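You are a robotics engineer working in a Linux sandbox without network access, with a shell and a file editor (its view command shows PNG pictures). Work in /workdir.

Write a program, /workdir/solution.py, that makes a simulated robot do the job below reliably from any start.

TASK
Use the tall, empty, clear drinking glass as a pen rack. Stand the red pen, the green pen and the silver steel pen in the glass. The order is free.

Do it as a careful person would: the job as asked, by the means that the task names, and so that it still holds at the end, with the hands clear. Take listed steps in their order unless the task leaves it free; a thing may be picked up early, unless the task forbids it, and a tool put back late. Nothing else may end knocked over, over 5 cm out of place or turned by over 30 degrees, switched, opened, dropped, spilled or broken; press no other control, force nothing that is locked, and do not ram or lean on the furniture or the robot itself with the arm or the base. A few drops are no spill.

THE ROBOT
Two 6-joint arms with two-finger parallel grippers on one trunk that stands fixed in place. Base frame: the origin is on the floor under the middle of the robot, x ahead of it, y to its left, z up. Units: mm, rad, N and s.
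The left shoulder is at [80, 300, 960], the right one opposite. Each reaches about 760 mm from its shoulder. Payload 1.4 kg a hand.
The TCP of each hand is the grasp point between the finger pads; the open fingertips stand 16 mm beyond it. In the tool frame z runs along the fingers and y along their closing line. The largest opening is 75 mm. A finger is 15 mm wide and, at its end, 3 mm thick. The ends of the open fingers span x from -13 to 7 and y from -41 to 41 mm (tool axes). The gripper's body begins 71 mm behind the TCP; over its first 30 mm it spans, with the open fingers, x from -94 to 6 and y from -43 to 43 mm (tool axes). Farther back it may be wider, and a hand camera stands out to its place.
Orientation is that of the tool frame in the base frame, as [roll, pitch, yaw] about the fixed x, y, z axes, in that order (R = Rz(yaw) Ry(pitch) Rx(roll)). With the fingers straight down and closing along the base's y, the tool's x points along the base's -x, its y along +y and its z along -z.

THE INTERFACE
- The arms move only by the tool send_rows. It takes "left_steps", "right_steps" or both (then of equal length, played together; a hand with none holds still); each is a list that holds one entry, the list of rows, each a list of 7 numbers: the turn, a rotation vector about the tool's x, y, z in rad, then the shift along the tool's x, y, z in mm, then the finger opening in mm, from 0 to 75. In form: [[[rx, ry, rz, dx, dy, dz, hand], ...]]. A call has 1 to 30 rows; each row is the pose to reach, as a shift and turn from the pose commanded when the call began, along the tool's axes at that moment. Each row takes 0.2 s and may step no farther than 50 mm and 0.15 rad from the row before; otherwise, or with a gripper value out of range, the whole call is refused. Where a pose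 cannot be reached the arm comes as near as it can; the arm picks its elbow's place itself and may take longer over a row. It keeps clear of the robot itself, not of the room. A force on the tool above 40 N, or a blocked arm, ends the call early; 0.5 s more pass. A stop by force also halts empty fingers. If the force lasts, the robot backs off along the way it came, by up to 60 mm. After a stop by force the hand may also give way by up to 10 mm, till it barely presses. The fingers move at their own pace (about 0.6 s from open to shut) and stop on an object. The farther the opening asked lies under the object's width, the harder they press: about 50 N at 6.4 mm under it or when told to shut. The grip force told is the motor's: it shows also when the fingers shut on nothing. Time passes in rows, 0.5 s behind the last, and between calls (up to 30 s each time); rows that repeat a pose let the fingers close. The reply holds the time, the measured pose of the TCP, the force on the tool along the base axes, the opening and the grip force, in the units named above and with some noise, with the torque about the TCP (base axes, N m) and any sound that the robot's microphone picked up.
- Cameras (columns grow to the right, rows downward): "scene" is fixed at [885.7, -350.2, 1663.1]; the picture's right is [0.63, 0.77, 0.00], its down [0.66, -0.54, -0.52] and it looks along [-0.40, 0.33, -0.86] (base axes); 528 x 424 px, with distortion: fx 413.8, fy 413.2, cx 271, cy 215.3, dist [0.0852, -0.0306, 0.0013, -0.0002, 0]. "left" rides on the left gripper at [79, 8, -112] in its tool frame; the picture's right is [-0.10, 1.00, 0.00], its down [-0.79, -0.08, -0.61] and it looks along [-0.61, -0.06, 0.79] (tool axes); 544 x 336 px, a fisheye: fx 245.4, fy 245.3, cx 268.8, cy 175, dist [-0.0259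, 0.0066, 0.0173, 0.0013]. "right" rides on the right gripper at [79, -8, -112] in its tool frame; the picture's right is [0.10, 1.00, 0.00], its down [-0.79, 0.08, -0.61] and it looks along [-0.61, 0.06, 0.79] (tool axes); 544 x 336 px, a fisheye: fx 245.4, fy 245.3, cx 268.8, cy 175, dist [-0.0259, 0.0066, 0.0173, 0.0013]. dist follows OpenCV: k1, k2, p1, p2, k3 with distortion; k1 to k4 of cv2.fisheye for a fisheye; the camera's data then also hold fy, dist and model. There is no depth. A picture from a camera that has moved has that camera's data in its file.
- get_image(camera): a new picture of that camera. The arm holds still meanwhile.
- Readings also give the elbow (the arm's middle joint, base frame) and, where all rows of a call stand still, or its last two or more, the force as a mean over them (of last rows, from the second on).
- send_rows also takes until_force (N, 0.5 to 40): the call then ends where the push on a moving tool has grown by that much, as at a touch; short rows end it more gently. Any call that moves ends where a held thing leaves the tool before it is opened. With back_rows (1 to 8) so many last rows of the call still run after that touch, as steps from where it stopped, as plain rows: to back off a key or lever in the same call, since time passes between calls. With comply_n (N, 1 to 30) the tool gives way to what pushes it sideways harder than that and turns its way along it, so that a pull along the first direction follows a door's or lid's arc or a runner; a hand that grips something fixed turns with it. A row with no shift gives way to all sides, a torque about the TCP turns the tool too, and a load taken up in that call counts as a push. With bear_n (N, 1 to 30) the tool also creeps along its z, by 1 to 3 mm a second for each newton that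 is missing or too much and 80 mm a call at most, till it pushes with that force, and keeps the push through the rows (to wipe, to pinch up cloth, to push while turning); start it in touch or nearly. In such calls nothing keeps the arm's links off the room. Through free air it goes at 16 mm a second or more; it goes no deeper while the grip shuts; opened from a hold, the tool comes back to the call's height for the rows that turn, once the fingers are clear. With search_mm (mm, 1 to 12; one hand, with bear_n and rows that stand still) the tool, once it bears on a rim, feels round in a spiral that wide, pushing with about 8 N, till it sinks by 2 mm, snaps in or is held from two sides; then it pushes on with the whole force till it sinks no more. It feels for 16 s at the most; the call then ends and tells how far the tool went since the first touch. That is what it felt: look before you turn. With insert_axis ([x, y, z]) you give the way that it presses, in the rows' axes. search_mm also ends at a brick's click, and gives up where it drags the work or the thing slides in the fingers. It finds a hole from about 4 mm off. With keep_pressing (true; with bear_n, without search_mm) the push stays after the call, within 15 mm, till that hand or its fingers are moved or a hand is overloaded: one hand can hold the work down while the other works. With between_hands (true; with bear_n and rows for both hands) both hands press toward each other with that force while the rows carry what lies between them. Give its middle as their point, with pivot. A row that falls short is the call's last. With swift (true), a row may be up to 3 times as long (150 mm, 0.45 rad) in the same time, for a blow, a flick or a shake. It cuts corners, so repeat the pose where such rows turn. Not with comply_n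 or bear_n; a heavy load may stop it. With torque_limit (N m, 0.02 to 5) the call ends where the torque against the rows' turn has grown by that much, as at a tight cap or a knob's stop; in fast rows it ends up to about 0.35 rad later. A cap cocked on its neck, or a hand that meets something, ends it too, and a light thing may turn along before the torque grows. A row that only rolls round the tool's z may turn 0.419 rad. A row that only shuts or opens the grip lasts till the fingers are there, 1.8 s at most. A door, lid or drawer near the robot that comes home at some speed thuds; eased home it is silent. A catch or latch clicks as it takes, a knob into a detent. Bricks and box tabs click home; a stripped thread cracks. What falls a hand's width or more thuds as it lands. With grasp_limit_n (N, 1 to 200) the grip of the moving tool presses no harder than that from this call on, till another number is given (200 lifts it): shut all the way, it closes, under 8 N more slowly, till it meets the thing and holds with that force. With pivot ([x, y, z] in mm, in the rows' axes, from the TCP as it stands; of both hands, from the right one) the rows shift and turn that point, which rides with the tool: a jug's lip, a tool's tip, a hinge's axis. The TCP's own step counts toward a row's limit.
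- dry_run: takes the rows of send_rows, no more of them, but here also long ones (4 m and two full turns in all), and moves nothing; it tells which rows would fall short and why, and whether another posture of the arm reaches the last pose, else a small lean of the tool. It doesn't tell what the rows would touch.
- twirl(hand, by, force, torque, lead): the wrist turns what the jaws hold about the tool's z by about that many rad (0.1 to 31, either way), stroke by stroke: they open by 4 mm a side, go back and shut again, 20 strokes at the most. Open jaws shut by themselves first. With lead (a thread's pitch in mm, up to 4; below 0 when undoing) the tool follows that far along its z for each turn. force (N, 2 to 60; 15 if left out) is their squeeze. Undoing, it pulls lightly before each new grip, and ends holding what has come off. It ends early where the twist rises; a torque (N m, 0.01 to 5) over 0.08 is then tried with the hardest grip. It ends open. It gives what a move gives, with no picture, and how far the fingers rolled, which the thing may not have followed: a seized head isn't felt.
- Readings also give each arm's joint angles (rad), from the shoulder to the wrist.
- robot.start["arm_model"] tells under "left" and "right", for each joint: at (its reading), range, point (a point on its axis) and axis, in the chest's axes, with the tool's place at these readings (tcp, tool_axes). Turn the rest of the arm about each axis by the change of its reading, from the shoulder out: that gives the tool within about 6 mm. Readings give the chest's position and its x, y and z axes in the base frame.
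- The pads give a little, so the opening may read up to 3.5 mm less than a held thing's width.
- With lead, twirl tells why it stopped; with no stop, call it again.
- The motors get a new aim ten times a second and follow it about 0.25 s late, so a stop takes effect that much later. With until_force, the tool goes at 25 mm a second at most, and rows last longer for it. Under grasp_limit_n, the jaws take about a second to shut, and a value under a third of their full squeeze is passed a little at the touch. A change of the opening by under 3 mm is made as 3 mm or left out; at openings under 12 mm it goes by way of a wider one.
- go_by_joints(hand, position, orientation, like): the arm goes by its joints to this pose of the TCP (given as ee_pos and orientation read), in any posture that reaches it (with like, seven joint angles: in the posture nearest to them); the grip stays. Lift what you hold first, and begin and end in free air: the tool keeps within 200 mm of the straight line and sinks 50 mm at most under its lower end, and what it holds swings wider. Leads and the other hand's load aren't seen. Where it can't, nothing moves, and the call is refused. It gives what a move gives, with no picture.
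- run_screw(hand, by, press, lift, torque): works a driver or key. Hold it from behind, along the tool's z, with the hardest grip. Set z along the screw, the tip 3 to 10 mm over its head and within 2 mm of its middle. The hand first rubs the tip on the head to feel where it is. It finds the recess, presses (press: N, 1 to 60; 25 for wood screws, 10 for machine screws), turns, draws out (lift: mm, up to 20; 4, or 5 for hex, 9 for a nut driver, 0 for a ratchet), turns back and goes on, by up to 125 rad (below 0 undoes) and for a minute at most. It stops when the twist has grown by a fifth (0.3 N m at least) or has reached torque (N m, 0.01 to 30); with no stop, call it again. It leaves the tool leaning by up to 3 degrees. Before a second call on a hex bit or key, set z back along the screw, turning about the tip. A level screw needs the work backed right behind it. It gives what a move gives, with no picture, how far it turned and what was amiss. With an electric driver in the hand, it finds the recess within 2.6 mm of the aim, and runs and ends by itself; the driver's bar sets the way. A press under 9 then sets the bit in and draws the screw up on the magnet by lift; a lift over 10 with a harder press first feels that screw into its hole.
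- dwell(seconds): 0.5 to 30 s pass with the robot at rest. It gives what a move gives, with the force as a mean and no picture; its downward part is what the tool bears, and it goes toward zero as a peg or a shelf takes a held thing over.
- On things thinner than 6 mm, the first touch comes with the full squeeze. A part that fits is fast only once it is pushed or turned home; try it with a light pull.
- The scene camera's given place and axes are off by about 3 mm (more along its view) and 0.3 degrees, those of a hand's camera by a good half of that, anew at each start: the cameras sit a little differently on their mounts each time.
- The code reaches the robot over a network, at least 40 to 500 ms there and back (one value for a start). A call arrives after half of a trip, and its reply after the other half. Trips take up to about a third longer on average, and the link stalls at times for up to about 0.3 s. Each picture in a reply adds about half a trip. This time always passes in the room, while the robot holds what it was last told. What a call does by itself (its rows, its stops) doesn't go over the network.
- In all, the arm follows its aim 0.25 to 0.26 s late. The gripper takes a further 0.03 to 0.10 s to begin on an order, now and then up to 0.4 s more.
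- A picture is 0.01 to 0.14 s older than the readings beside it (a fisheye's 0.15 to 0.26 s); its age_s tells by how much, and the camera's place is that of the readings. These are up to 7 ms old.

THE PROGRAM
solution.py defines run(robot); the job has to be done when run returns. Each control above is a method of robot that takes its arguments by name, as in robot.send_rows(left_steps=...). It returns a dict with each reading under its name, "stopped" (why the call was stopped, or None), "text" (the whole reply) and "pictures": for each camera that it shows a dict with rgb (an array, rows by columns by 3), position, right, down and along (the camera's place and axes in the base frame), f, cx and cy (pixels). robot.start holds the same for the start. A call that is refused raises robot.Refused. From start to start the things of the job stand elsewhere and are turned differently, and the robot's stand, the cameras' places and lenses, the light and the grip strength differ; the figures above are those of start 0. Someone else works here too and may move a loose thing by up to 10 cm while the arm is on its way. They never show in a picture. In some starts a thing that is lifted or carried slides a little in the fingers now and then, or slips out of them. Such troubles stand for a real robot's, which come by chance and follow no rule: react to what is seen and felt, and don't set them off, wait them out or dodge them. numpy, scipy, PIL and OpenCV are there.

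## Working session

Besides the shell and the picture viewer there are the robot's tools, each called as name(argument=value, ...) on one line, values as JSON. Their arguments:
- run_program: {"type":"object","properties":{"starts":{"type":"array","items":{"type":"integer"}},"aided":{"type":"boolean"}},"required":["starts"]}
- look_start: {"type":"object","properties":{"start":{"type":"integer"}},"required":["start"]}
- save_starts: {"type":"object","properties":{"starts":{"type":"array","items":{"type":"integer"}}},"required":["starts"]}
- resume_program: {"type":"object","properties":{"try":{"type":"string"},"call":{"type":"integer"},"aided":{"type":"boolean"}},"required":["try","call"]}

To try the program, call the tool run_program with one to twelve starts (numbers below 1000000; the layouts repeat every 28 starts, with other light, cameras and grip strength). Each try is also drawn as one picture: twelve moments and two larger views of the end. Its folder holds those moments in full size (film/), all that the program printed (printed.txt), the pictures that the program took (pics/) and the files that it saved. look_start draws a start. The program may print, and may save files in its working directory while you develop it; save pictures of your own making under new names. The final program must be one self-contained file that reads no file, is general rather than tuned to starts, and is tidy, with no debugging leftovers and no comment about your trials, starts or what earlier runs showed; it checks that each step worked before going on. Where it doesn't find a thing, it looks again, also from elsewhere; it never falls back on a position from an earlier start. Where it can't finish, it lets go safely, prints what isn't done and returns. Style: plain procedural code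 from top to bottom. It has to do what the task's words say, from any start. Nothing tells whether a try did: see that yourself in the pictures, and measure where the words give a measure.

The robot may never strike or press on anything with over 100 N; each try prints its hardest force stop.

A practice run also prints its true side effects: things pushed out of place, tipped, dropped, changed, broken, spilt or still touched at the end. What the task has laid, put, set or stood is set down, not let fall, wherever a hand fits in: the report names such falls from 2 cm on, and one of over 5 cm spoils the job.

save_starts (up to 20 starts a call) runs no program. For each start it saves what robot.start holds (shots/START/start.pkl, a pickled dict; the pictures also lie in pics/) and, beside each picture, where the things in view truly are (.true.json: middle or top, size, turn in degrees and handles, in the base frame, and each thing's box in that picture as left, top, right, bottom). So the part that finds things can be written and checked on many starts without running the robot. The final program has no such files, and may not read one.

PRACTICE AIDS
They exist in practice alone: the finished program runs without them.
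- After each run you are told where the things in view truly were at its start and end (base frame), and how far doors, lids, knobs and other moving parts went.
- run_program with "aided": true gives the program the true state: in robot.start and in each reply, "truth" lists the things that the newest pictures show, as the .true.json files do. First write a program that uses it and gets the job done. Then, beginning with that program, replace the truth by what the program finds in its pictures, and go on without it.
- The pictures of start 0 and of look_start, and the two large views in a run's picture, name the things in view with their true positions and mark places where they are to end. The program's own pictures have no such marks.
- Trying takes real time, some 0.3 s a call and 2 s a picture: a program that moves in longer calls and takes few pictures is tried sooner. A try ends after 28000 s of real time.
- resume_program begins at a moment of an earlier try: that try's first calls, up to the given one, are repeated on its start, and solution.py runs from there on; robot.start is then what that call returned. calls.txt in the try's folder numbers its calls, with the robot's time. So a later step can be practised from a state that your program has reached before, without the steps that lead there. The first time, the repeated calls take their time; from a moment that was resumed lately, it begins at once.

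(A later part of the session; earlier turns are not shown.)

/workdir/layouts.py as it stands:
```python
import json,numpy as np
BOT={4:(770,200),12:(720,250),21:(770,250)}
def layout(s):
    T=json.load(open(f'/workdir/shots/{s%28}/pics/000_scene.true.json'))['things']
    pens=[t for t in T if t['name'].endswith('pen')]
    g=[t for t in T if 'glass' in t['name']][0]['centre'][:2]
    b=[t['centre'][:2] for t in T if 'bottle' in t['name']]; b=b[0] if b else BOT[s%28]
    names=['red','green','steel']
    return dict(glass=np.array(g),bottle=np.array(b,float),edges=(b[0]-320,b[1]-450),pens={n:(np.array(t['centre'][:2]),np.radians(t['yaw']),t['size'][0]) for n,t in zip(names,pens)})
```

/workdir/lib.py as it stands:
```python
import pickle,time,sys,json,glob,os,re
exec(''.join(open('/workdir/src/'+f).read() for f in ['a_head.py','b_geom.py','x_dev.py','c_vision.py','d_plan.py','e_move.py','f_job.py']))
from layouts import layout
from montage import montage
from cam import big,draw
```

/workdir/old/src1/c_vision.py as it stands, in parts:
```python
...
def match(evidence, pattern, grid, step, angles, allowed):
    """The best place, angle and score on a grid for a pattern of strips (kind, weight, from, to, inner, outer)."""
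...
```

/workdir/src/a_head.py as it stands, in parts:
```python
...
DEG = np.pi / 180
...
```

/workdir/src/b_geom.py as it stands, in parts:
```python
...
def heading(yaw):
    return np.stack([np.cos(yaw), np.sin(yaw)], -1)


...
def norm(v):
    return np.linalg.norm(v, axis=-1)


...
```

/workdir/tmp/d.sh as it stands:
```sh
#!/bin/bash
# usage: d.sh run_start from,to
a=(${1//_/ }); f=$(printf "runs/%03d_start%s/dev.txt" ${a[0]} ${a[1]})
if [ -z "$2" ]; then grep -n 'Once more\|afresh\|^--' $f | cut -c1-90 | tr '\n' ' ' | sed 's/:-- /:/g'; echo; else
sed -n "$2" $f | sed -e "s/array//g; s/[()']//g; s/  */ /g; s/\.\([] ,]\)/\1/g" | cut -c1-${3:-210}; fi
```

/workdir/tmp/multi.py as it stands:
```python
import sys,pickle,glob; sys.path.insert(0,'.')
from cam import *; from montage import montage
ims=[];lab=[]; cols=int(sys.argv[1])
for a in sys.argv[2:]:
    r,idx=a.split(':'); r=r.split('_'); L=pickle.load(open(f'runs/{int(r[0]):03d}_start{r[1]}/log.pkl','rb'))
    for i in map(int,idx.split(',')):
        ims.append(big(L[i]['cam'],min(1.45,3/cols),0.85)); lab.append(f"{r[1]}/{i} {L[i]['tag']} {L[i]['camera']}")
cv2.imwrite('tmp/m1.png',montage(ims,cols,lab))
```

View /workdir/runs/017_start167/film.png

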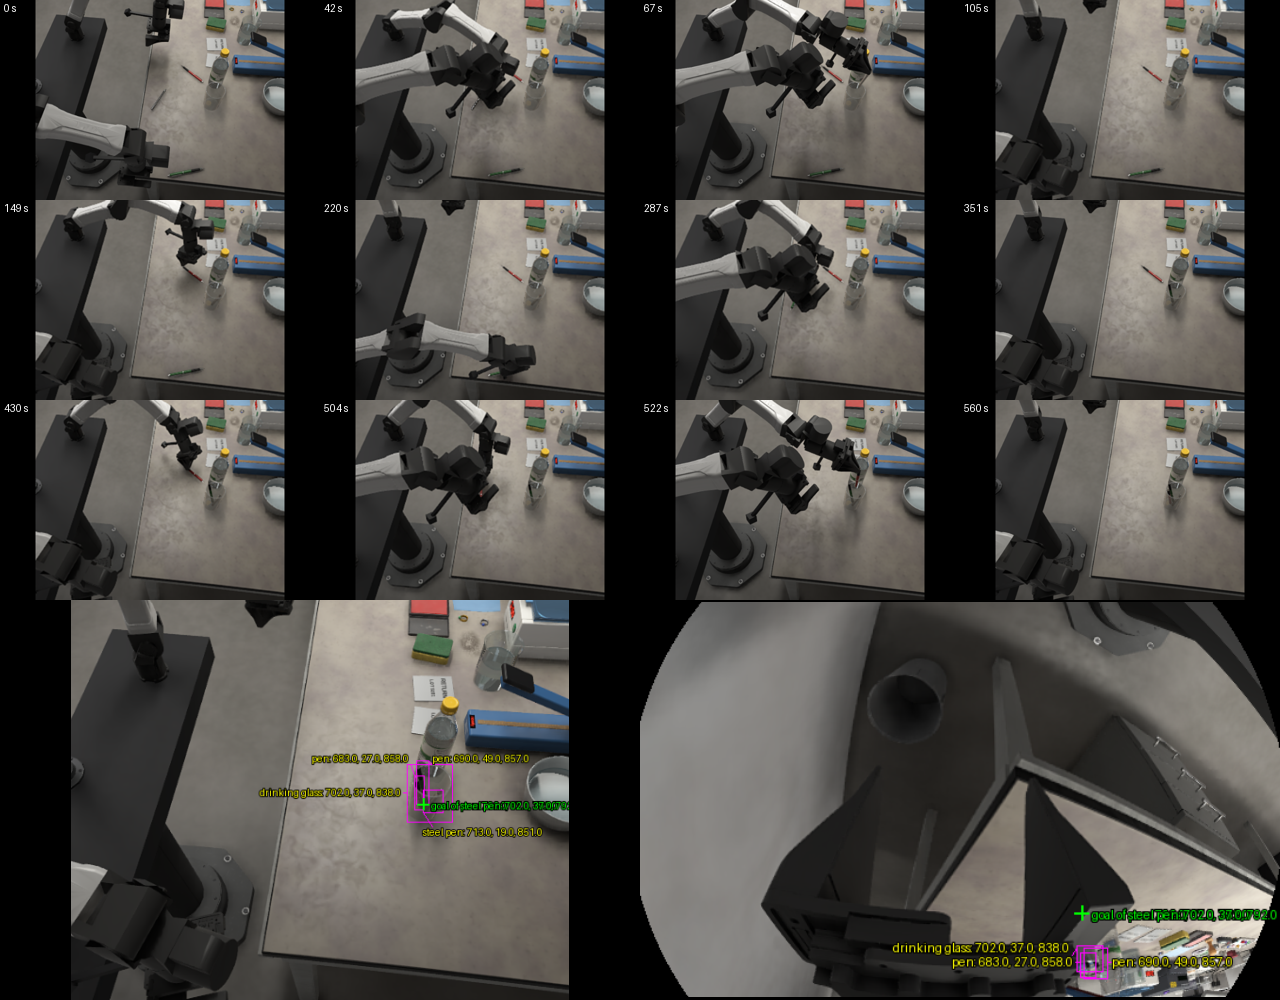

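```bash
cd /workdir; tmp/d.sh 17_167 '98,160p;329,392p' | sed 's/ drink, [^]]*\], [-0-9]*, [0-9]*//; s/steel, \[.*//'; export OMP_NUM_THREADS=1; python - <<'E'
from lib import *
L=pickle.load(open('runs/017_start167/log.pkl','rb'))
for i,e in enumerate(L):
    if e['tag'] in('hover red','touch red'): print(i,e['tag'],e['read']['left_joint angles'], e['read']['left_orientation'])
E
```

```text
-- survey
 pic 15 scene pen, [613, 194, 785], 140, 0 pen, [609, -266, 785], 17, 0 
 bottle [716 146] 0.84 [ 406 -300]
 glass [699.5 34.5] 0.5
 red {xy: [606.5, 191.5], yaw: 2.44, score: 0.77}
 green {xy: [ 607.5, -268.5], yaw: 0.26, score: 0.64}
 steel {xy: [670, 470], yaw: 4.03, score: 0.23}
 {name: red, hand: left, flip: 0.0, skew: 0.0, lean: -0.44, roll: 0.0, ahead: 71.0, fetch: True, cost: 8.06}
-- hover red
 l t 114.0 16 [ 284 -200.8 -122.5] [-2.1 2.9 3.8] at [595.1, 202.2, 846.8] F [-12.4, 1.0, -0.1] open 39.6 0.1 
 l t 116.2 1 [ 2.1 -2.8 -3.9] [ 0.9 -0.5 2.4] at [598.1, 198.8, 845.4] F [-9.0, 2.2, -0.7] open 39.6 0.1 
 pic 16 left pen, [613, 194, 785], 140, 0 pen, [609, -266, 785], 17, 0 
 edge nan 0.0 -9.0
 edge nan 0.0 81.0
 hover {xy: [639.5, 173.5], yaw: 2.37, score: 0.63} [ 33 -18] -4.0
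 close {xy: [648.18, 164.61], yaw: 2.41, score: 0.98} [ 8.68 -8.89] 2.0 -12.4
Starting afresh: the red pen lies too far from where it was seen
 l t 122.7 16 [-288.3 201.3 114.5] [ 4.3 -2.2 -4.3] at [314.3, 397.8, 955.7] F [4.6, 1.0, 1.4] open 39.6 0.1 
-- survey
 pic 17 scene pen, [613, 194, 785], 140, 0 pen, [609, -266, 785], 17, 0 
 bottle [716 146] 0.84 [ 406 -300]
 glass [699.5 34.5] 0.51
 red {xy: [606.5, 191.5], yaw: 2.44, score: 0.77}
 green {xy: [ 607.5, -269 ], yaw: 0.24, score: 0.64}
 steel {xy: [670, 470], yaw: 4.01, score: 0.23}
 {name: red, hand: left, flip: 0.0, skew: 0.0, lean: -0.7, roll: 0.0, ahead: 71.0, fetch: True, cost: 9.56}
-- hover red
 l t 131.7 15 [ 277 -193.4 -114.9] [-3.2 7.3 4.1] at [588.0, 211.6, 844.9] F [-10.5, 1.2, 0.2] open 39.6 0.1 
 l t 133.9 1 [ 3.1 -7.3 -4.3] [-0.1 0.8 -1.1] at [591.1, 205.1, 839.7] F [-3.4, 0.2, 1.4] open 39.6 0.1 
 pic 18 left pen, [613, 194, 785], 140, 0 pen, [609, -266, 785], 17, 0 
 edge nan 0.0 -9.0
 edge nan 0.0 81.0
 hover {xy: [644 , 166.5], yaw: 2.34, score: 0.55} [ 37.5 -25 ] -6.0
Starting afresh: the red pen is not under the hand
 l t 140.3 16 [-281 196.1 120.1] [ 5.5 -3.7 -1.5] at [315.5, 396.3, 958.5] F [4.1, 0.4, 1.3] open 39.6 0.0 
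-- survey
 pic 19 scene pen, [613, 194, 785], 140, 0 pen, [609, -266, 785], 17, 0 
 bottle [716 146] 0.84 [ 406 -300]
 glass [699.5 34.5] 0.5
 red {xy: [606.5, 191.5], yaw: 2.44, score: 0.62}
 green {xy: [ 607.5, -268.5], yaw: 0.26, score: 0.63}
 steel {xy: [670, 469], yaw: 4.05, score: 0.23}
 {name: red, hand: left, flip: 0.0, skew: 0.0, lean: -0.35, roll: 0.0, ahead: 49.5, fetch: True, cost: 9.71}
-- hover red
 l t 149.4 15 [ 267.3 -184.8 -115.2] [-2.1 4.1 1.9] at [580.6, 215.6, 845.2] F [-9.6, 0.9, -1.1] open 39.6 0.1 
 l t 151.8 2 [ 2.3 -4 -1.9] [-0.3 0.1 0.7] at [582.4, 211.6, 844.0] F [-8.3, 0.9, -1.0] open 39.6 0.1 
 pic 20 left pen, [613, 194, 785], 140, 0 pen, [609, -266, 785], 17, 0 
 edge 28.47 0.47 -2.5
 edge nan 0.0 81.0
 hover {xy: [644, 168], yaw: 2.37, score: 0.64} [ 37.5 -23.5] -4.0
 close {xy: [625.33, 183.73], yaw: 2.41, score: 0.98} [-18.67 15.73] 2.0 -24.4
-- touch red
 l t 155.6 11 [19.8 -7.1 -0.7] [ 4.7 -0 4.3] at [606.9, 204.5, 847.6] F [-7.7, 1.9, -0.7] open 39.6 0.1 
 l t 157.0 SWING [-21.9 4.2 -31.4] at [585.0, 208.7, 816.2] F [15.2, -2.3, -0.5] open 39.6 0.1 stopped left hand: the force on the tool passed its limit at 40 N the readings are from after the stop; the command
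 l t 160.6 11 [ 0.4 -1.6 10.6] [-10.3 3.5 -9.2] at [575.6, 210.6, 816.3] F [13.1, -2.4, -0.2] open 39.6 0.0 stopped in row 9 left hand: the force on the tool passed its limit at 40 N the readings are from after
 l t 161.9 SWING [ 1.5 -0.5 1.8] at [577.1, 210.1, 818.1] F [10.9, -0.6, -0.6] open 39.6 0.0 
Starting afresh: the left hand was stopped: stopped in row 9 left hand: the force on the tool passed its limit at 40 N the readings are from after the stop; the commanded pose is now the measured one
 l t 166.3 3 [-1.6 0.2 19.6] [2.9 0.9 1.8] at [578.3, 211.2, 839.6] F [-37.2, 4.7, -6.1] open 39.6 0.0 
 l t 167.4 3 [-3.6 1.9 24 ] [ 3.9 -2.5 -32.7] at [578.6, 210.6, 830.9] F [10.8, -0.8, 1.0] open 39.6 0.0 stopped in row 2 left hand: the force on the tool passed its limit at 40 N the readings are from after th
 l t 168.6 SWING [-3.8 0.6 -4 ] at [574.8, 211.2, 826.9] F [12.8, -2.3, -1.3] open 39.6 0.1 
Starting afresh: the left hand was stopped: stopped in row 2 left hand: the force on the tool passed its limit at 40 N the readings are from after the stop; the commanded pose is now the measured one
 l t 175.9 17 [-264.8 188.8 133 ] [ 2.4 -0.6 6.7] at [312.4, 399.4, 966.7] F [3.7, 0.3, 2.0] open 39.6 0.0 
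-- survey
 steel {xy: [671 , 467.5], yaw: 4.12, score: 0.23}
 {name: red, hand: left, flip: 0.0, skew: 0.0, lean: -0.61, roll: 0.0, ahead: 49.5, fetch: True, cost: 10.1}
-- hover red
 l t 358.2 15 [ 263.7 -184.5 -125.5] [-6.7 1.3 5.6] at [570.1, 217.8, 847.3] F [-6.6, 1.3, 0.2] open 39.9 0.0 
 l t 360.5 1 [ 6.6 -1.3 -5.8] [ 1.2 0.2 -0.7] at [578.0, 216.7, 841.0] F [-9.4, 0.8, 1.2] open 39.9 0.0 
 pic 39 left pen, [613, 194, 785], 140, 0 pen, [689, 48, 857], 154, 99 
 edge nan 0.0 -9.0
 edge nan 0.0 81.0
 hover {xy: [661.5, 146.5], yaw: 2.53, score: 0.6} [ 55 -45] 5.0
Starting afresh: the red pen is not under the hand
 l t 366.7 15 [-268.1 183.5 119 ] [ 6.6 -3.1 -4.1] at [316.6, 396.9, 955.9] F [4.5, 0.3, 0.6] open 39.9 0.1 
-- survey
 pic 40 scene pen, [613, 194, 785], 140, 0 pen, [689, 48, 857], 154, 99 
 bottle [718 150] 0.83 [ 406 -300]
 glass [699.5 34.5] 0.51
 red {xy: [606.5, 191.5], yaw: 2.44, score: 0.47}
 green {xy: [608.5, 186.5], yaw: 5.55, score: 0.24}
 steel {xy: [672.5, 361 ], yaw: 2.6, score: 0.23}
 {name: red, hand: left, flip: 0.0, skew: 0.0, lean: -0.61, roll: 0.0, ahead: 92.5, fetch: True, cost: 10.1}
-- hover red
 l t 376.4 18 [ 293.1 -208.2 -114.2] [-2.1 6.6 3.3] at [607.6, 195.4, 845.0] F [-5.9, 0.5, 2.2] open 39.9 0.1 
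 l t 378.6 1 [ 2.1 -6.3 -3.6] [-0 1.1 -0.6] at [609.7, 189.9, 841.1] F [-11.1, 0.3, 0.5] open 39.9 0.1 
 pic 41 left pen, [613, 194, 785], 140, 0 pen, [689, 48, 857], 154, 99 
 edge nan 0.0 -9.0
 edge nan 0.0 81.0
 hover {xy: [648, 165], yaw: 2.36, score: 0.62} [ 41.5 -26.5] -5.0
Starting afresh: the red pen is not under the hand
 l t 385.3 17 [-299.8 210.2 118.7] [ 2.3 -4.4 -2.5] at [312.3, 395.6, 957.5] F [3.8, 0.6, 2.0] open 39.9 0.2 
-- survey
 pic 42 scene pen, [613, 194, 785], 140, 0 pen, [689, 48, 857], 154, 99 
 bottle [718 150] 0.83 [ 406 -300]
 glass [699.5 34.5] 0.52
 red {xy: [664, 151], yaw: 5.76, score: 0.41}
 green {xy: [609 , 186.5], yaw: 5.55, score: 0.24}
 steel {xy: [587.5, 197.5], yaw: 2.23, score: 0.4}
 {name: red, hand: left, flip: 3.14, skew: 0.14, lean: -0.7, roll: 0.09, ahead: 49.5, fetch: True, cost: 23.15}
-- hover red
 l t 395.4 19 [ 315.5 -224.5 -116.7] [-0.1 6.2 2.3] at [627.6, 177.3, 843.0] F [-8.0, 1.0, -0.4] open 39.9 0.0 
 l t 397.6 1 [-0 -6.2 -2.5] [-0.2 -0.6 1.5] at [627.5, 170.5, 842.2] F [-12.2, 2.5, 0.3] open 39.9 0.0 
 pic 43 left pen, [613, 194, 785], 140, 0 pen, [689, 48, 857], 154, 99 
 edge nan 0.0 -9.0
 edge nan 0.0 81.0
 hover {xy: [666, 155], yaw: 5.5, score: 0.63} [2 4] -15.0
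 close {xy: [637.21, 182.29], yaw: 5.57, score: 0.94} [-28.79 27.29] 4.0 -39.6
-- touch red
 l t 400.4 6 [-22.1 38.5 -1.5] [ 0.7 -2.3 -12.1] at [606.1, 206.7, 828.6] F [10.9, -0.8, -1.7] open 39.9 0.1 
 l t 401.6 SWING [-1.3 0.3 -1.8] at [604.8, 207.0, 826.8] F [6.2, -1.3, -0.7] open 39.9 0.1 
 l t 403.8 1 [0.7 2 6.9] [-2.7 0 -4.6] at [602.7, 209.0, 829.2] F [-1.0, -0.3, -1.6] open 39.9 0.0 
 l t 404.8 1 [ 2.7 -0 5.7] [0.7 0 3.3] at [606.1, 209.0, 838.2] F [3.2, -0.9, -2.5] open 39.9 0.1 
 l t 406.0 2 [ 4.4 -4 -20 ] [ 1.8 1.3 16.5] at [612.3, 206.3, 834.7] F [-7.1, 0.7, 0.8] open 39.9 0.1 
 l t 406.9 1 [ 0.1 -2.1 -6 ] [ 1.2 0.9 -0.7] at [613.6, 205.1, 828.0] F [-4.8, 1.0, 1.5] open 39.9 0.1 
 l t 407.9 1 [ -0.8 -1.3 -10 ] [ 1.4 -0.5 3.5] at [614.2, 203.3, 821.5] F [0.7, 1.0, 2.0] open 39.9 0.0 
 l t 408.9 1 [ 0 -0 -6] [ 0.6 -0.5 -0.7] at [614.8, 202.8, 814.8] F [-4.2, 0.5, 2.9] open 39.9 0.1 
 l t 409.8 1 [-1.7 0.4 -6 ] [ 2.1 -0.3 3.6] at [615.2, 202.9, 812.4] F [2.1, 0.8, 4.5] open 39.9 0.0 
 l t 410.8 1 [-1.9 0.3 -6 ] [ 1.6 -0.2 5.8] at [614.9, 203.0, 812.2] F [5.0, 0.7, 5.1] open 39.9 0.1 
 l t 411.8 1 [-1.7 0.2 -6 ] [ 1.5 -0 5.4] at [614.7, 203.2, 811.6] F [4.1, 0.8, 8.5] open 39.9 0.0 
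 pic 44 left pen, [613, 194, 785], 140, 0 pen, [689, 48, 857], 154, 99 
 edge nan 0.0 -3.0
 edge nan 0.0 87.0
 close {xy: [608.98, 196.95], yaw: 5.57, score: 0.93} [-28.23 14.65] 0.0 -30.8
 miss 33.94 4.24 0.0 True -11.86
 l t 413.4 2 [ 0 -0 20] [ -0.3 1.8 -18.4] at [614.4, 205.0, 813.2] F [-3.7, 0.1, 0.9] open 39.9 0.1 
 l t 415.0 4 [-6.7 3.9 41.1] [ -7.5 -1.9 -16.3] at [600.2, 207.0, 838.0] F [-1.4, 0.9, -2.1] open 39.9 0.0 
 l t 417.4 2 [ 7.4 1.9 16.3] [ 1.5 -0.8 8 ] at [609.2, 208.1, 862.3] F [-1.1, -0.9, -1.9] open 39.9 0.2 
16 hover red [0.157, 0.997, 0.0, 0.894, 0.867, 1.353, -0.499] [3.138, 0.438, 2.442]
18 hover red [0.101, 0.756, 0.0, 1.447, 0.328, 1.203, -0.482] [3.136, 0.702, 2.44]
20 hover red [0.152, 1.004, 0.0, 0.871, 0.963, 1.391, -0.518] [-3.14, 0.351, 2.444]
39 hover red [0.094, 0.749, 0.0, 1.417, 0.447, 1.239, -0.511] [3.14, 0.616, 2.443]
41 hover red [0.143, 0.897, 0.0, 1.148, 0.56, 1.264, -0.473] [3.14, 0.61, 2.44]
43 hover red [0.176, 0.888, 0.0, 1.21, 0.37, 1.375, -0.108] [-3.032, 0.691, 2.828]
44 touch red [0.087, 0.888, 0.0, 1.339, 0.278, 1.194, -0.333] [-3.027, 0.719, 2.639]
45 touch red [0.065, 0.777, 0.0, 1.546, 0.195, 1.192, -0.361] [-3.044, 0.712, 2.628]
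49 hover red [0.23, 0.677, 0.0, 1.58, 0.785, 1.232, 1.873] [3.138, -0.353, -1.516]
50 touch red [0.255, 0.763, 0.0, 1.597, 0.665, 1.229, 1.878] [-3.131, -0.361, -1.539]
```

```bash
cd /workdir; export OMP_NUM_THREADS=1; cat tmp/traceview.py; python tmp/traceview.py 17_167:16,18,39,43,44,45
```

```text
import sys; sys.path.insert(0,'.')
from lib import *
import lib; lib.note=lambda *a:None
from multiprocessing import Pool
def one(a):
    ims=[];lab=[]
    run,idx=a.split(':'); r=run.split('_'); L=pickle.load(open(f'runs/{int(r[0]):03d}_start{r[1]}/log.pkl','rb'))
    ids=[i for i,e in enumerate(L) if re.match('hover|touch',e['tag']) and e['camera']!='scene'][:int(idx[1:])] if idx[0]=='n' else map(int,idx.split(','))
    tr=None
    for i in ids:
        e=L[i]; cam=prepare(e['cam'],e['camera'],e['read']); name=e['tag'].split()[1]; pen=e['world']['lying'][name]
        pos,rot=pose_in(e['read'],e['camera']); lean=np.arcsin(rot[2,0])
        if e['tag'].startswith('touch'):
            cam=shifted_camera(cam,(grasp_pose(pos[:2],0,lean,0)[0][2]-pos[2])*UP); seen=tr
            cam=table_only(cam,edges,9,3*DEG)[0]
        else:
            cam,edges=table_only(cam,[(e['world']['corner']-10,y) for y in (0,np.pi/2)],30,9*DEG)
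            seen=find_lying_pen(cam,name,pen['xy'],45,pen['yaw']+np.arange(-15,16,5)*DEG)
        flip=0 if heading(seen['yaw'])@rot[:2,0]>0 else np.pi
        ahead=PEN_LENGTH[name]/2+(pen['xy']-pos[:2])@heading(pen['yaw']+flip)
        lib.TRACE_MATCH=-1
        tr=look_closely(cam,dict(name=name,flip=flip,ahead=ahead+5),seen)
        im=big(cam,1,0.8); im[cam['clear']==0,0]=140
        a,b=pen_ends(name,tr); n=heading(tr['yaw']+np.pi/2)*9; draw(im,cam,at_height(np.vstack([np.linspace(a+n,b+n,9),np.linspace(b-n,a-n,9)]),785),(0,255,255),1,True)
        ims.append(cv2.resize(im[:260,130:410],None,fx=0.8,fy=0.8,interpolation=cv2.INTER_AREA)); lab.append(f"{r[1]}/{i}{e['tag'][0]} l{lean/DEG:.0f} {seen['score']:.2f} {tr['score']:.2f}")
    return ims,lab
with Pool(2) as p: R=p.map(one,sys.argv[1:])
cv2.imwrite('tmp/m1.png',montage(sum([r[0] for r in R],[]),8,sum([r[1] for r in R],[])))
```

View /workdir/tmp/m1.png

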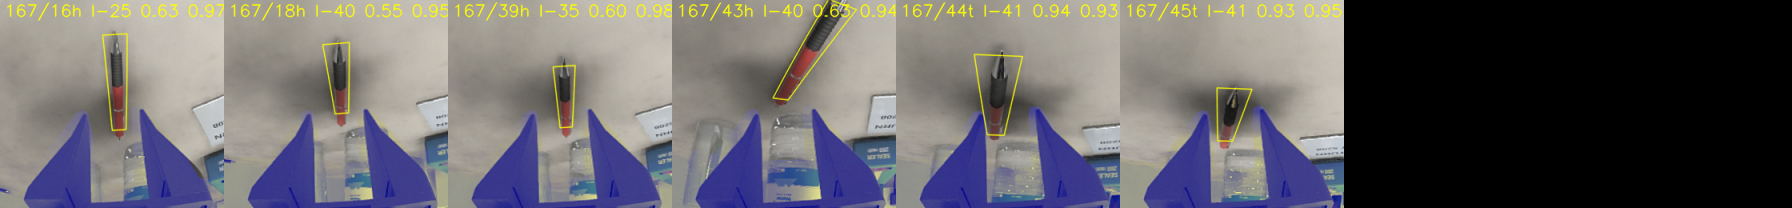

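```bash
cd /workdir; export OMP_NUM_THREADS=1; cat > tmp/hoverstat.py <<'E'
import sys; sys.path.insert(0,'.')
from lib import *
from numpy import array, inf, nan
R=[]
for d in sorted(sum([glob.glob(f'runs/{int(r):03d}_*') for r in sys.argv[1].split(',')],[])):
    if not os.path.exists(d+'/log.pkl'): continue
    L=pickle.load(open(d+'/log.pkl','rb')); cur=None
    for l in open(d+'/dev.txt'):
        l=l.strip()
        if l.startswith("{'name'"): g=eval(l)
        m=re.match(r'pic (\d+)',l)
        if m: e=L[int(m.group(1))]; idx=int(m.group(1))
        if l.startswith('close'):
            xy=eval(l[6:l.index('}')+1])['xy']; name=e['tag'].split()[1]; pen=e['world']['lying'][name]
            T=[t for t in e['truth'] or [] if t['name'].endswith('pen') and t['centre'][2]<790 and norm(np.array(t['centre'][:2])-pen['xy'])<25]
            u=heading(pen['yaw']+g['flip']); v=heading(pen['yaw']+g['flip']+np.pi/2)
            if e['tag'].startswith('hover'): cur=dict(d=d,i=idx,lean=g['lean']/DEG,h=xy-pen['xy'],ok=bool(T),e=e)
            else: t=xy-pen['xy']; cur['ok']&=bool(T); cur['t']=t; cur['u']=u; cur['v']=v; cur['true']=np.array(T[0]['centre'][:2])-pen['xy'] if T else None
        if l.startswith('miss'): cur['dz']=float(l.split()[-1])
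        if l.startswith('-- shut') and cur['ok']: R.append(cur)
print(len(R))
for lo,hi in [(-50,-32),(-32,-18),(-18,-2),(-2,12),(12,35)]:
    Q=[r for r in R if lo<r['lean']<=hi]
    h,t,hv,tv=[np.array([r[a]@r[b] for r in Q]) for a,b in ('hu','tu','hv','tv')]; dz=np.array([r['dz'] for r in Q])
    k=np.polyfit(h,t,1)
    print(lo,hi,len(Q),'hover along %.0f±%.0f'%(h.mean(),h.std()),'touch %.0f±%.0f'%(t.mean(),t.std()),'diff %.0f±%.0f max %.0f'%((t-h).mean(),(t-h).std(),abs(t-h).max()),'fit',k,'res %.1f'%(t-np.polyval(k,h)).std(),'| side %.0f±%.0f diff ±%.1f'%(hv.mean(),hv.std(),(tv-hv).std()),'dz %.1f±%.1f'%(dz.mean(),dz.std()), 'corr',np.polyfit(dz,t-h,1))
print('hand error',np.percentile([norm(r['t']-r['true']) for r in R],[50,90,98,100]), 'dz',np.percentile([r['dz'] for r in R],[0,5,50,95,100]))
E
python tmp/hoverstat.py 13,14,17
```

```text
178
-50 -32 19 hover along -1±14 touch -3±10 diff -3±12 max 22 fit [ 0.36 -3.04] res 8.2 | side -3±8 diff ±3.7 dz 1.2±5.3 corr [-2.05 -0.19]
-32 -18 22 hover along -1±15 touch -0±11 diff 0±6 max 11 fit [0.69 0.22] res 4.3 | side 1±7 diff ±2.1 dz 1.2±3.4 corr [-1.6   2.36]
-18 -2 19 hover along 6±13 touch 7±13 diff 1±3 max 8 fit [0.93 1.01] res 2.8 | side 2±5 diff ±1.7 dz 2.8±3.1 corr [-0.37  1.61]
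-2 12 48 hover along 5±9 touch 5±9 diff -0±5 max 20 fit [0.88 0.56] res 4.8 | side 1±8 diff ±1.8 dz -0.6±2.3 corr [ 0.14 -0.02]
12 35 70 hover along 6±8 touch 7±7 diff 1±2 max 7 fit [0.91 1.14] res 2.0 | side -1±6 diff ±2.3 dz 1.1±3.0 corr [0.05 0.59]
hand error [ 7.12 16.59 20.92 30.22] dz [-7.79 -4.39  1.    6.36 11.97]
```

```bash
cd /workdir; tmp/d.sh 17_165; tmp/d.sh 17_186; tmp/d.sh 17_176; grep -c SWING runs/017_*/dev.txt
```

```text
3:survey 11:watch 18:hover steel 25:Starting afresh: the steel pen is not under the hand 28:survey 36:watch 43:hover steel 51:touch steel 66:shut steel 72:lifted 75:above steel 92:bottom steel 109:release steel 114:confirm steel 121:survey 129:watch 136:hover red 144:Starting afresh: the red pen is not seen between the fingers 147:survey 155:watch 162:hover red 170:Starting afresh: the red pen is not seen between the fingers 173:survey 181:watch 188:hover red 196:Starting afresh: the red pen is not seen between the fingers 199:survey 207:hover green 215:touch green 228:shut green 235:lay green 249:survey 257:watch 264:hover green 272:touch green 287:shut green 294:lifted 297:above green 314:bottom green 331:release green 336:confirm green 343:survey 351:watch 358:hover red 366:Starting afresh: the red pen is not seen between the fingers 369:survey 377:hover red 385:touch red 400:shut red 407:lay red 424:survey 432:watch 439:hover red 447:touch red 462:shut red 469:lifted 472:above red 494:bottom red 508:release red 513:confirm red 520:survey 
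3:survey 11:watch 18:hover steel 26:touch steel 41:shut steel 48:Starting afresh: the pen has slipped out of the right hand 51:survey 59:watch 66:hover steel 74:touch steel 88:shut steel 94:lifted 97:above steel 113:bottom steel 129:release steel 134:confirm steel 141:survey 149:hover red 157:touch red 172:shut red 179:lay red 195:survey 203:watch 210:hover red 218:touch red 238:touch red 256:touch red 275:Starting afresh: the fingers do not get astride the red pen 278:survey 286:watch 293:hover red 301:touch red 315:shut red 321:lifted 324:above red 327:Once more: the pen has slipped out of the left hand 328:Starting afresh: the pen has slipped out of the left hand 331:survey 339:watch 346:hover red 354:touch red 370:touch red 387:shut red 394:lifted 397:above red 406:Once more: the red pen is not seen clearly over the glass 407:lifted 410:above red 417:Once more: the red pen is not seen clearly over the glass 418:lifted 421:above red 443:bottom red 460:release red 466:confirm red 469:Starting afresh: the glass has been moved 471:survey 480:hover green 488:touch green 502:shut green 509:lay green 523:survey 532:watch 539:hover green 547:touch green 565:touch green 581:shut green 588:lifted 591:above green 607:bottom green 625:release green 630:confirm green 637:survey 645:Starting afresh: no pen lies within reach 646:survey 654:Starting afresh: no pen lies within reach 655:survey 663:Starting afresh: no pen lies within reach 
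3:survey 11:hover steel 19:touch steel 34:shut steel 41:lay steel 57:survey 65:watch 72:hover steel 80:touch steel 97:shut steel 104:Starting afresh: the pen has slipped out of the right hand 106:Starting afresh: the left hand was stopped: stopped in row 1 (right hand): the held th 109:survey 117:hover steel 125:touch steel 140:shut steel 147:lay steel 163:survey 171:watch 178:hover steel 186:touch steel 204:touch steel 221:shut steel 228:lifted 231:above steel 247:bottom steel 260:Once more: the steel pen is held up in the glass 264:lifted 267:above steel 284:bottom steel 296:Once more: the steel pen is held up in the glass 299:lifted 302:above steel 318:bottom steel 334:release steel 339:confirm steel 346:survey 354:hover red 362:touch red 377:shut red 384:lay red 400:survey 408:watch 415:hover red 423:touch red 438:shut red 445:lifted 448:above red 464:bottom red 479:release red 484:confirm red 491:survey 499:hover green 507:touch green 525:shut green 532:lay green 550:survey 558:watch 565:hover green 573:touch green 588:shut green 595:lifted 598:above green 614:bottom green 625:Once more: the green pen is held up in the glass 628:lifted 631:above green 655:bottom green 670:release green 675:confirm green 682:survey 
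runs/017_start159/dev.txt:1
runs/017_start161/dev.txt:4
runs/017_start164/dev.txt:0
runs/017_start165/dev.txt:0
runs/017_start166/dev.txt:0
runs/017_start167/dev.txt:4
runs/017_start168/dev.txt:0
runs/017_start172/dev.txt:2
runs/017_start176/dev.txt:1
runs/017_start179/dev.txt:0
runs/017_start186/dev.txt:0
runs/017_start189/dev.txt:4
```

```bash
cd /workdir; tmp/d.sh 17_186 '331,472p' | sed 's/ pen, \[627, -105, 785\], -9, 0//; s/steel, \[.*//' | grep -v "edge" | cut -c1-170 | awk 'NR<20 || NR>52'
```

```text
-- survey
 pic 34 scene pen, [570, 145, 785], -102, 179 drink, [711, -10, 838], 40, 0 
 bottle [714 206] 0.83 [ 402 -244]
 glass [707 -6] 0.56
 red {xy: [564, 150], yaw: 4.5, score: 0.82}
 green {xy: [ 620, -100], yaw: 6.13, score: 0.8}
 steel {xy: [668.5, 423.5], yaw: 2.58, score: 0.26}
 {name: red, hand: left, flip: 0.0, skew: 0.0, lean: 0.17, roll: 0.14, ahead: 116.0, fetch: False, cost: 20.16}
-- watch
 r t 400.2 17 [265.9 265.8 83.4] [-4 -4.8 1.7] at [574.5, -136.8, 1044.4] F [-10.5, -2.2, -5.3] open 74.5 0.0 
 r t 402.8 2 [0 0 0] [-0 0 -0] at [574.5, -136.7, 1044.8] F [-5.1, -1.5, -2.8] open 74.5 0.1 
 pic 35 right pen, [570, 145, 785], -102, 179 drink, [711, -10, 838], 40, 0 
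 pic 36 scene pen, [570, 145, 785], -102, 179 drink, [711, -10, 838], 40, 0 
 glass 0.56 [0 0] 0.56
 aimed [ 8 2 13] 0.0 0.54 0.32
-- hover red
 l t 415.0 23 [ 258.2 -198.9 -115.3] [-2 4.3 4.5] at [568.8, 203.6, 847.4] F [8.3, 1.9, 0.5] open 40.0 0.1 
 l t 417.4 1 [ 2.2 -4.1 -3.3] [-1.2 0.5 2.2] at [569.6, 199.8, 845.1] F [-15.0, 0.7, 0.4] open 40.0 0.0 
 pic 37 left pen, [570, 145, 785], -102, 179 drink, [711, -10, 838], 40, 0 
 l t 452.2 2 [ 0 0 -0] [-2.1 0.2 -0.8] at [573.8, 191.0, 801.8] F [-5.5, 1.7, 5.9] open 16.2 0.9 
 l t 453.6 2 [-0 0 0] [ 2.2 -0.1 -0 ] at [576.0, 190.9, 801.8] F [2.5, -0.5, 6.5] open 8.9 53.9 
 l t 454.9 2 [-0 -0 20] [ -0.7 0.6 -17.9] at [575.3, 191.5, 803.9] F [-6.6, 0.6, -0.5] open 8.9 53.8 
 l t 456.5 4 [-0.5 2.3 43.5] [ -2 -2.1 -12.3] at [572.8, 191.7, 835.1] F [-0.7, 1.1, -1.7] open 8.9 54.1 
 l t 459.1 2 [ 1.9 2.1 12.2] [ 2.9 -0.8 10.7] at [577.7, 193.0, 858.1] F [-1.3, 0.6, -1.1] open 8.9 53.8 
-- lifted
 pic 40 scene pen, [569, 146, 841], -103, 148 drink, [711, -10, 838], 40, 0 
 glass 0.62 [0 0] 0.62
-- above red
 [0.43 0.9 ] 1.27 4.54
 l t 466.8 30 [ 123 -180.3 221.9] [ 2.7 1.9 -15.9] at [703.4, 14.6, 1064.1] F [5.1, -1.8, 1.5] open 8.9 53.9 
 l t 467.9 1 [ 1.2 -0.5 -13.6] [ 2.7 1.3 -15.7] at [704.7, 13.5, 1050.7] F [11.7, -3.3, 1.3] open 8.9 53.4 
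 l t 470.4 2 [-2.6 -1.2 16 ] [ 0.4 0.8 -0.9] at [702.4, 13.0, 1065.5] F [-5.0, 2.6, -3.2] open 8.9 53.4 
 pic 41 scene pen, [741, -11, 1013], -36, 72 drink, [711, -10, 838], 40, 0 
 glass 0.52 [0 1.5] 0.52
 pic 42 right pen, [741, -11, 1013], -36, 72 drink, [711, -10, 838], 40, 0 
 held [ 0.68 -0.03] [-3 -3 1.5] [-2.15 -5.28 0.68]
Once more: the red pen is not seen clearly over the glass
-- lifted
 pic 43 scene pen, [741, -11, 1013], -36, 72 drink, [711, -10, 838], 40, 0 
 glass 0.51 [0 1.5] 0.51
-- above red
 [0.43 0.9 ] 1.27 4.54
 l t 473.9 1 [-0.4 -0.8 0.9] [1 0.1 2.1] at [703.0, 12.3, 1068.5] F [4.0, -1.3, -0.5] open 8.9 54.1 
 pic 44 scene pen, [742, -12, 1016], -35, 71 drink, [711, -10, 838], 40, 0 
 glass 0.52 [0 1.5] 0.52
 pic 45 right pen, [742, -12, 1016], -35, 71 drink, [711, -10, 838], 40, 0 
 held [ 0.69 -0.04] [-4.5 -1.5 3 ] [-2.17 -5.36 0.69]
Once more: the red pen is not seen clearly over the glass
-- lifted
 pic 46 scene pen, [742, -12, 1016], -35, 71 drink, [711, -10, 838], 40, 0 
 glass 0.52 [0 1.5] 0.52
-- above red
 [0.43 0.9 ] 1.27 4.54
 l t 477.3 1 [-1 -0.1 -2.1] [-0.3 -0.1 0.9] at [701.7, 12.1, 1067.3] F [8.3, -2.6, 1.7] open 8.9 54.0 
 pic 47 scene pen, [740, -12, 1014], -36, 72 drink, [711, -10, 838], 40, 0 
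 glass 0.53 [0 1.5] 0.53
 pic 48 right pen, [740, -12, 1014], -36, 72 drink, [711, -10, 838], 40, 0 
 held [ 0.69 -0.03] [-4.5 -1.5 3 ] [-2.18 -5.32 0.71]
 centre [-6.88 -6.28 33.94] 5.85
 l t 480.3 3 [ 2.6 -4.5 -32.7] [-1.1 0.4 13.1] at [703.2, 8.0, 1047.7] F [-1.2, 0.8, 0.4] open 8.9 54.0 
 l t 481.4 1 [ 1.1 -0.4 -6.5] [-0.8 -0.5 4.7] at [703.5, 7.1, 1045.9] F [1.2, -0.5, 1.1] open 8.9 53.8 
 l t 482.4 1 [ 0.8 0.5 -5.6] [-0.8 -0.1 1.2] at [703.5, 7.5, 1041.5] F [1.0, -0.4, 1.9] open 8.9 54.1 
 pic 49 scene pen, [744, -14, 990], -26, 67 drink, [711, -10, 838], 40, 0 
 glass 0.5 [0 1.5] 0.5
 pic 50 right pen, [744, -14, 990], -26, 67 drink, [711, -10, 838], 40, 0 
 held [ 0.73 -0.05] [-6 -4.5 6 ] [-1.37 -3.21 0.44]
 centre [-4.35 -6.19 13.14] 4.04
 l t 485.3 2 [ 4 -1.4 -12.3] [-0.3 0.2 -5.1] at [707.2, 6.3, 1024.1] F [-12.6, 6.7, -0.8] open 8.9 54.1 
 pic 51 scene pen, [748, -12, 972], -20, 66 drink, [711, -10, 838], 40, 0 
 glass 0.45 [0 0] 0.45
 pic 52 right pen, [748, -12, 972], -20, 66 drink, [711, -10, 838], 40, 0 
 held [ 0.67 -0.07] [-4.5 -1.5 6 ] [-0.89 -2.08 0.28]
 centre [-4.23 -1.65 0.98] 2.4
-- bottom red
 l t 488.1 2 [ 3 1.2 -20 ] [ 0.4 -1.3 11 ] at [710.6, 6.2, 1015.1] F [0.7, 0.9, 1.5] open 8.9 54.6 
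 l t 489.4 2 [ 0 -0 -20] [-0 0.4 -1.4] at [710.6, 6.6, 993.7] F [0.9, -0.6, 1.6] open 8.9 54.3 
 l t 490.6 2 [ 0 0 -20] [-0.7 0.1 -1.3] at [709.9, 6.7, 972.4] F [4.2, -1.5, 2.0] open 8.9 54.2 
 l t 491.9 2 [ -0 0 -20] [ 1.3 -1 2.1] at [711.2, 5.7, 954.5] F [3.7, -1.3, 2.4] open 8.9 54.0 
 l t 493.2 2 [ -0 0 -20] [ 2.6 -1.5 10.4] at [713.8, 4.2, 944.9] F [7.5, -3.5, 1.4] open 8.9 54.6 
 l t 494.5 2 [ -5.3 1.6 -20 ] [1.5 1.7 3.4] at [710.0, 7.5, 928.3] F [6.7, -3.0, 1.0] open 8.9 53.8 
 l t 495.5 1 [-3.6 -0.4 -6.1] [ 0 0.1 -0.9] at [706.4, 7.2, 921.3] F [2.9, -0.9, 2.3] open 8.9 54.4 
 l t 496.6 1 [ 0 -0 -6] [ 0.5 -0.2 4.2] at [706.9, 7.0, 919.5] F [0.6, -0.2, 3.3] open 8.9 54.1 
 l t 497.6 1 [-2.1 0 -6 ] [0.5 1 1.8] at [705.3, 8.0, 915.3] F [1.6, 0.5, 2.9] open 8.9 53.5 
 l t 498.7 1 [-1.3 -0.7 -6 ] [0.2 1 1.4] at [704.2, 8.3, 910.7] F [0.8, 0.3, 3.5] open 8.9 54.3 
 l t 499.7 1 [ 0 -0 -6] [ 0.5 -0.2 5.7] at [704.7, 8.1, 910.4] F [0.8, 0.6, 4.1] open 8.9 53.7 
 l t 500.8 1 [-2 -0.5 -6 ] [1.7 0.5 5.4] at [704.4, 8.1, 909.8] F [2.0, 0.9, 4.3] open 8.9 53.8 
 l t 502.0 2 [ 0 -0 12] [ -0.2 0 -11.1] at [704.2, 8.1, 910.7] F [0.5, 0.8, 0.9] open 8.9 53.8 
 height 19.18 1.27
 pic 53 scene pen, [752, -11, 866], -20, 59 drink, [685, -9, 838], 45, 0 
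 glass 0.12 [-27 0] 0.32
-- release red
 l t 504.2 2 [ 0 -0 -0] [-1.2 -2.3 -0.6] at [703.0, 5.8, 910.1] F [1.4, -0.3, 1.1] open 20.8 0.6 
 l t 505.4 2 [ 0 0 20] [ -1.2 0.5 -18.6] at [701.8, 6.3, 911.5] F [-1.9, 0.8, -1.1] open 20.8 0.3 
 l t 507.5 6 [ 1.2 -0.5 63.6] [ -2.2 1.5 -27.2] at [700.8, 7.3, 947.9] F [-6.1, 3.5, -2.2] open 20.8 0.0 
 l t 510.3 3 [ 2.2 -1.3 26.8] [ 0.1 0.2 -2.7] at [703.1, 6.0, 972.4] F [-2.2, 0.7, -2.2] open 20.8 0.1 
 l t 516.6 27 [-393.1 394 -12.4] [5.5 0.5 5.8] at [315.5, 400.5, 965.8] F [4.5, 1.0, 1.7] open 20.8 0.1 
-- confirm red
 pic 54 scene pen, [759, 3, 785], -32, 18 drink, [683, -9, 838], 48, 0 
 glass 0.07 [-28.5 1.5] 0.57
Starting afresh: the glass has been moved
 r t 524.9 17 [-266 -264.9 -85 ] [ 4.8 1 -3.5] at [314.8, -399.0, 956.5] F [3.9, -1.9, 1.9] open 74.5 0.0 
-- survey
 pic 55 scene pen, [759, 3, 785], -32, 18 drink, [683, -9, 838], 48, 0 
```

```bash
cd /workdir; export OMP_NUM_THREADS=1; python tmp/multi.py 3 17_186:40,41,42,51,52,53; cat tmp/sighttest.py; grep -h "^   held" runs/01[347]_*/dev.txt | sed 's/.*held \[ *\([^]]*\)\].*/\1/' | awk '{m=$1<$2?$1:$2; n++; if(m<0.45) print $1,$2} END{print n}' | sort -n | tr '\n' ';'
```

```text
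import sys; sys.path.insert(0,'.')
from lib import *
import lib; N=[]; lib.note=lambda *a:N.append(a)
from multiprocessing import Pool
S=pickle.load(open('tmp/held.pkl','rb')); C=pickle.load(open('tmp/conf.pkl','rb'))
def P(e): return prepare(e['cam'],e['camera'],e['read'])
def B(s):
    name=s['grasp']['name']; w=s['bw']['world']; lib.GLASS_MATCH=0
    return without_pen(P(s['bs']),name,w['lying'][name]),aimed_at_glass(P(s['bw']),w)
def one(k):
    s=S[k]; w=s['world']; name=s['grasp']['name']; N.clear()
    views=list(zip(B(s),(P(s['scene']),P(s['watch']))))
    tip,d,seen=find_held_pen(views,name,s['tip'],s['down']); sc=N[-1][1]; aim=N[0][3:]
    N.clear()
    if s['n']==1:
        for v in views: leans_in_glass(*v,w['glass'])
    mid=tip-d*PEN_LENGTH[name]/2; true=s['tip']-s['down']*PEN_LENGTH[name]/2+s['off']
    return dict(k=k,name=name,sc=sc,err=mid-true,aim=aim,null=[n[1] for n in N])
def conf(s):
    w=s['world']; name=s['grasp']['name']; a,b=B(s); N.clear()
    leans_in_glass(a,P(s['scene']),w['glass'])
    if s['same']<3: leans_in_glass(b,P(s['watch']),w['glass'])
    return s['run'][-2:],name,[round(float(n[1]),2) for n in N if n[0]=='leans']
with Pool(2) as p: R=p.map(one,[k for k,s in enumerate(S) if s['same']<3]); Q=p.map(conf,C)
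E=np.array([r['err'] for r in R]); print(np.median(E,0),E.std(0),abs(E).max(0),'scores',np.percentile([r['sc'] for r in R],[0,5,25,50],axis=0).T.ravel())
A=np.array([r['aim'] for r in R[::2]]); print('aim',np.sort(A[:,0])[:8],np.sort(A[:,0]-A[:,1])[:8])
print('null',np.sort([r['null'] for r in R if r['null']],0)[-12:].T)
print(Q)
0.21 0.55;0.33 0.49;0.34 0.58;0.36 0.57;0.37 0.55;0.38 0.46;0.38 0.76;0.4 0.55;0.4 0.67;0.41 0.61;0.42 0.55;0.43 0.56;0.44 0.63;0.67 -0.07;0.68 -0.03;0.69 -0.03;0.69 -0.04;0.73 -0.05;0.82 0.42;256;
```

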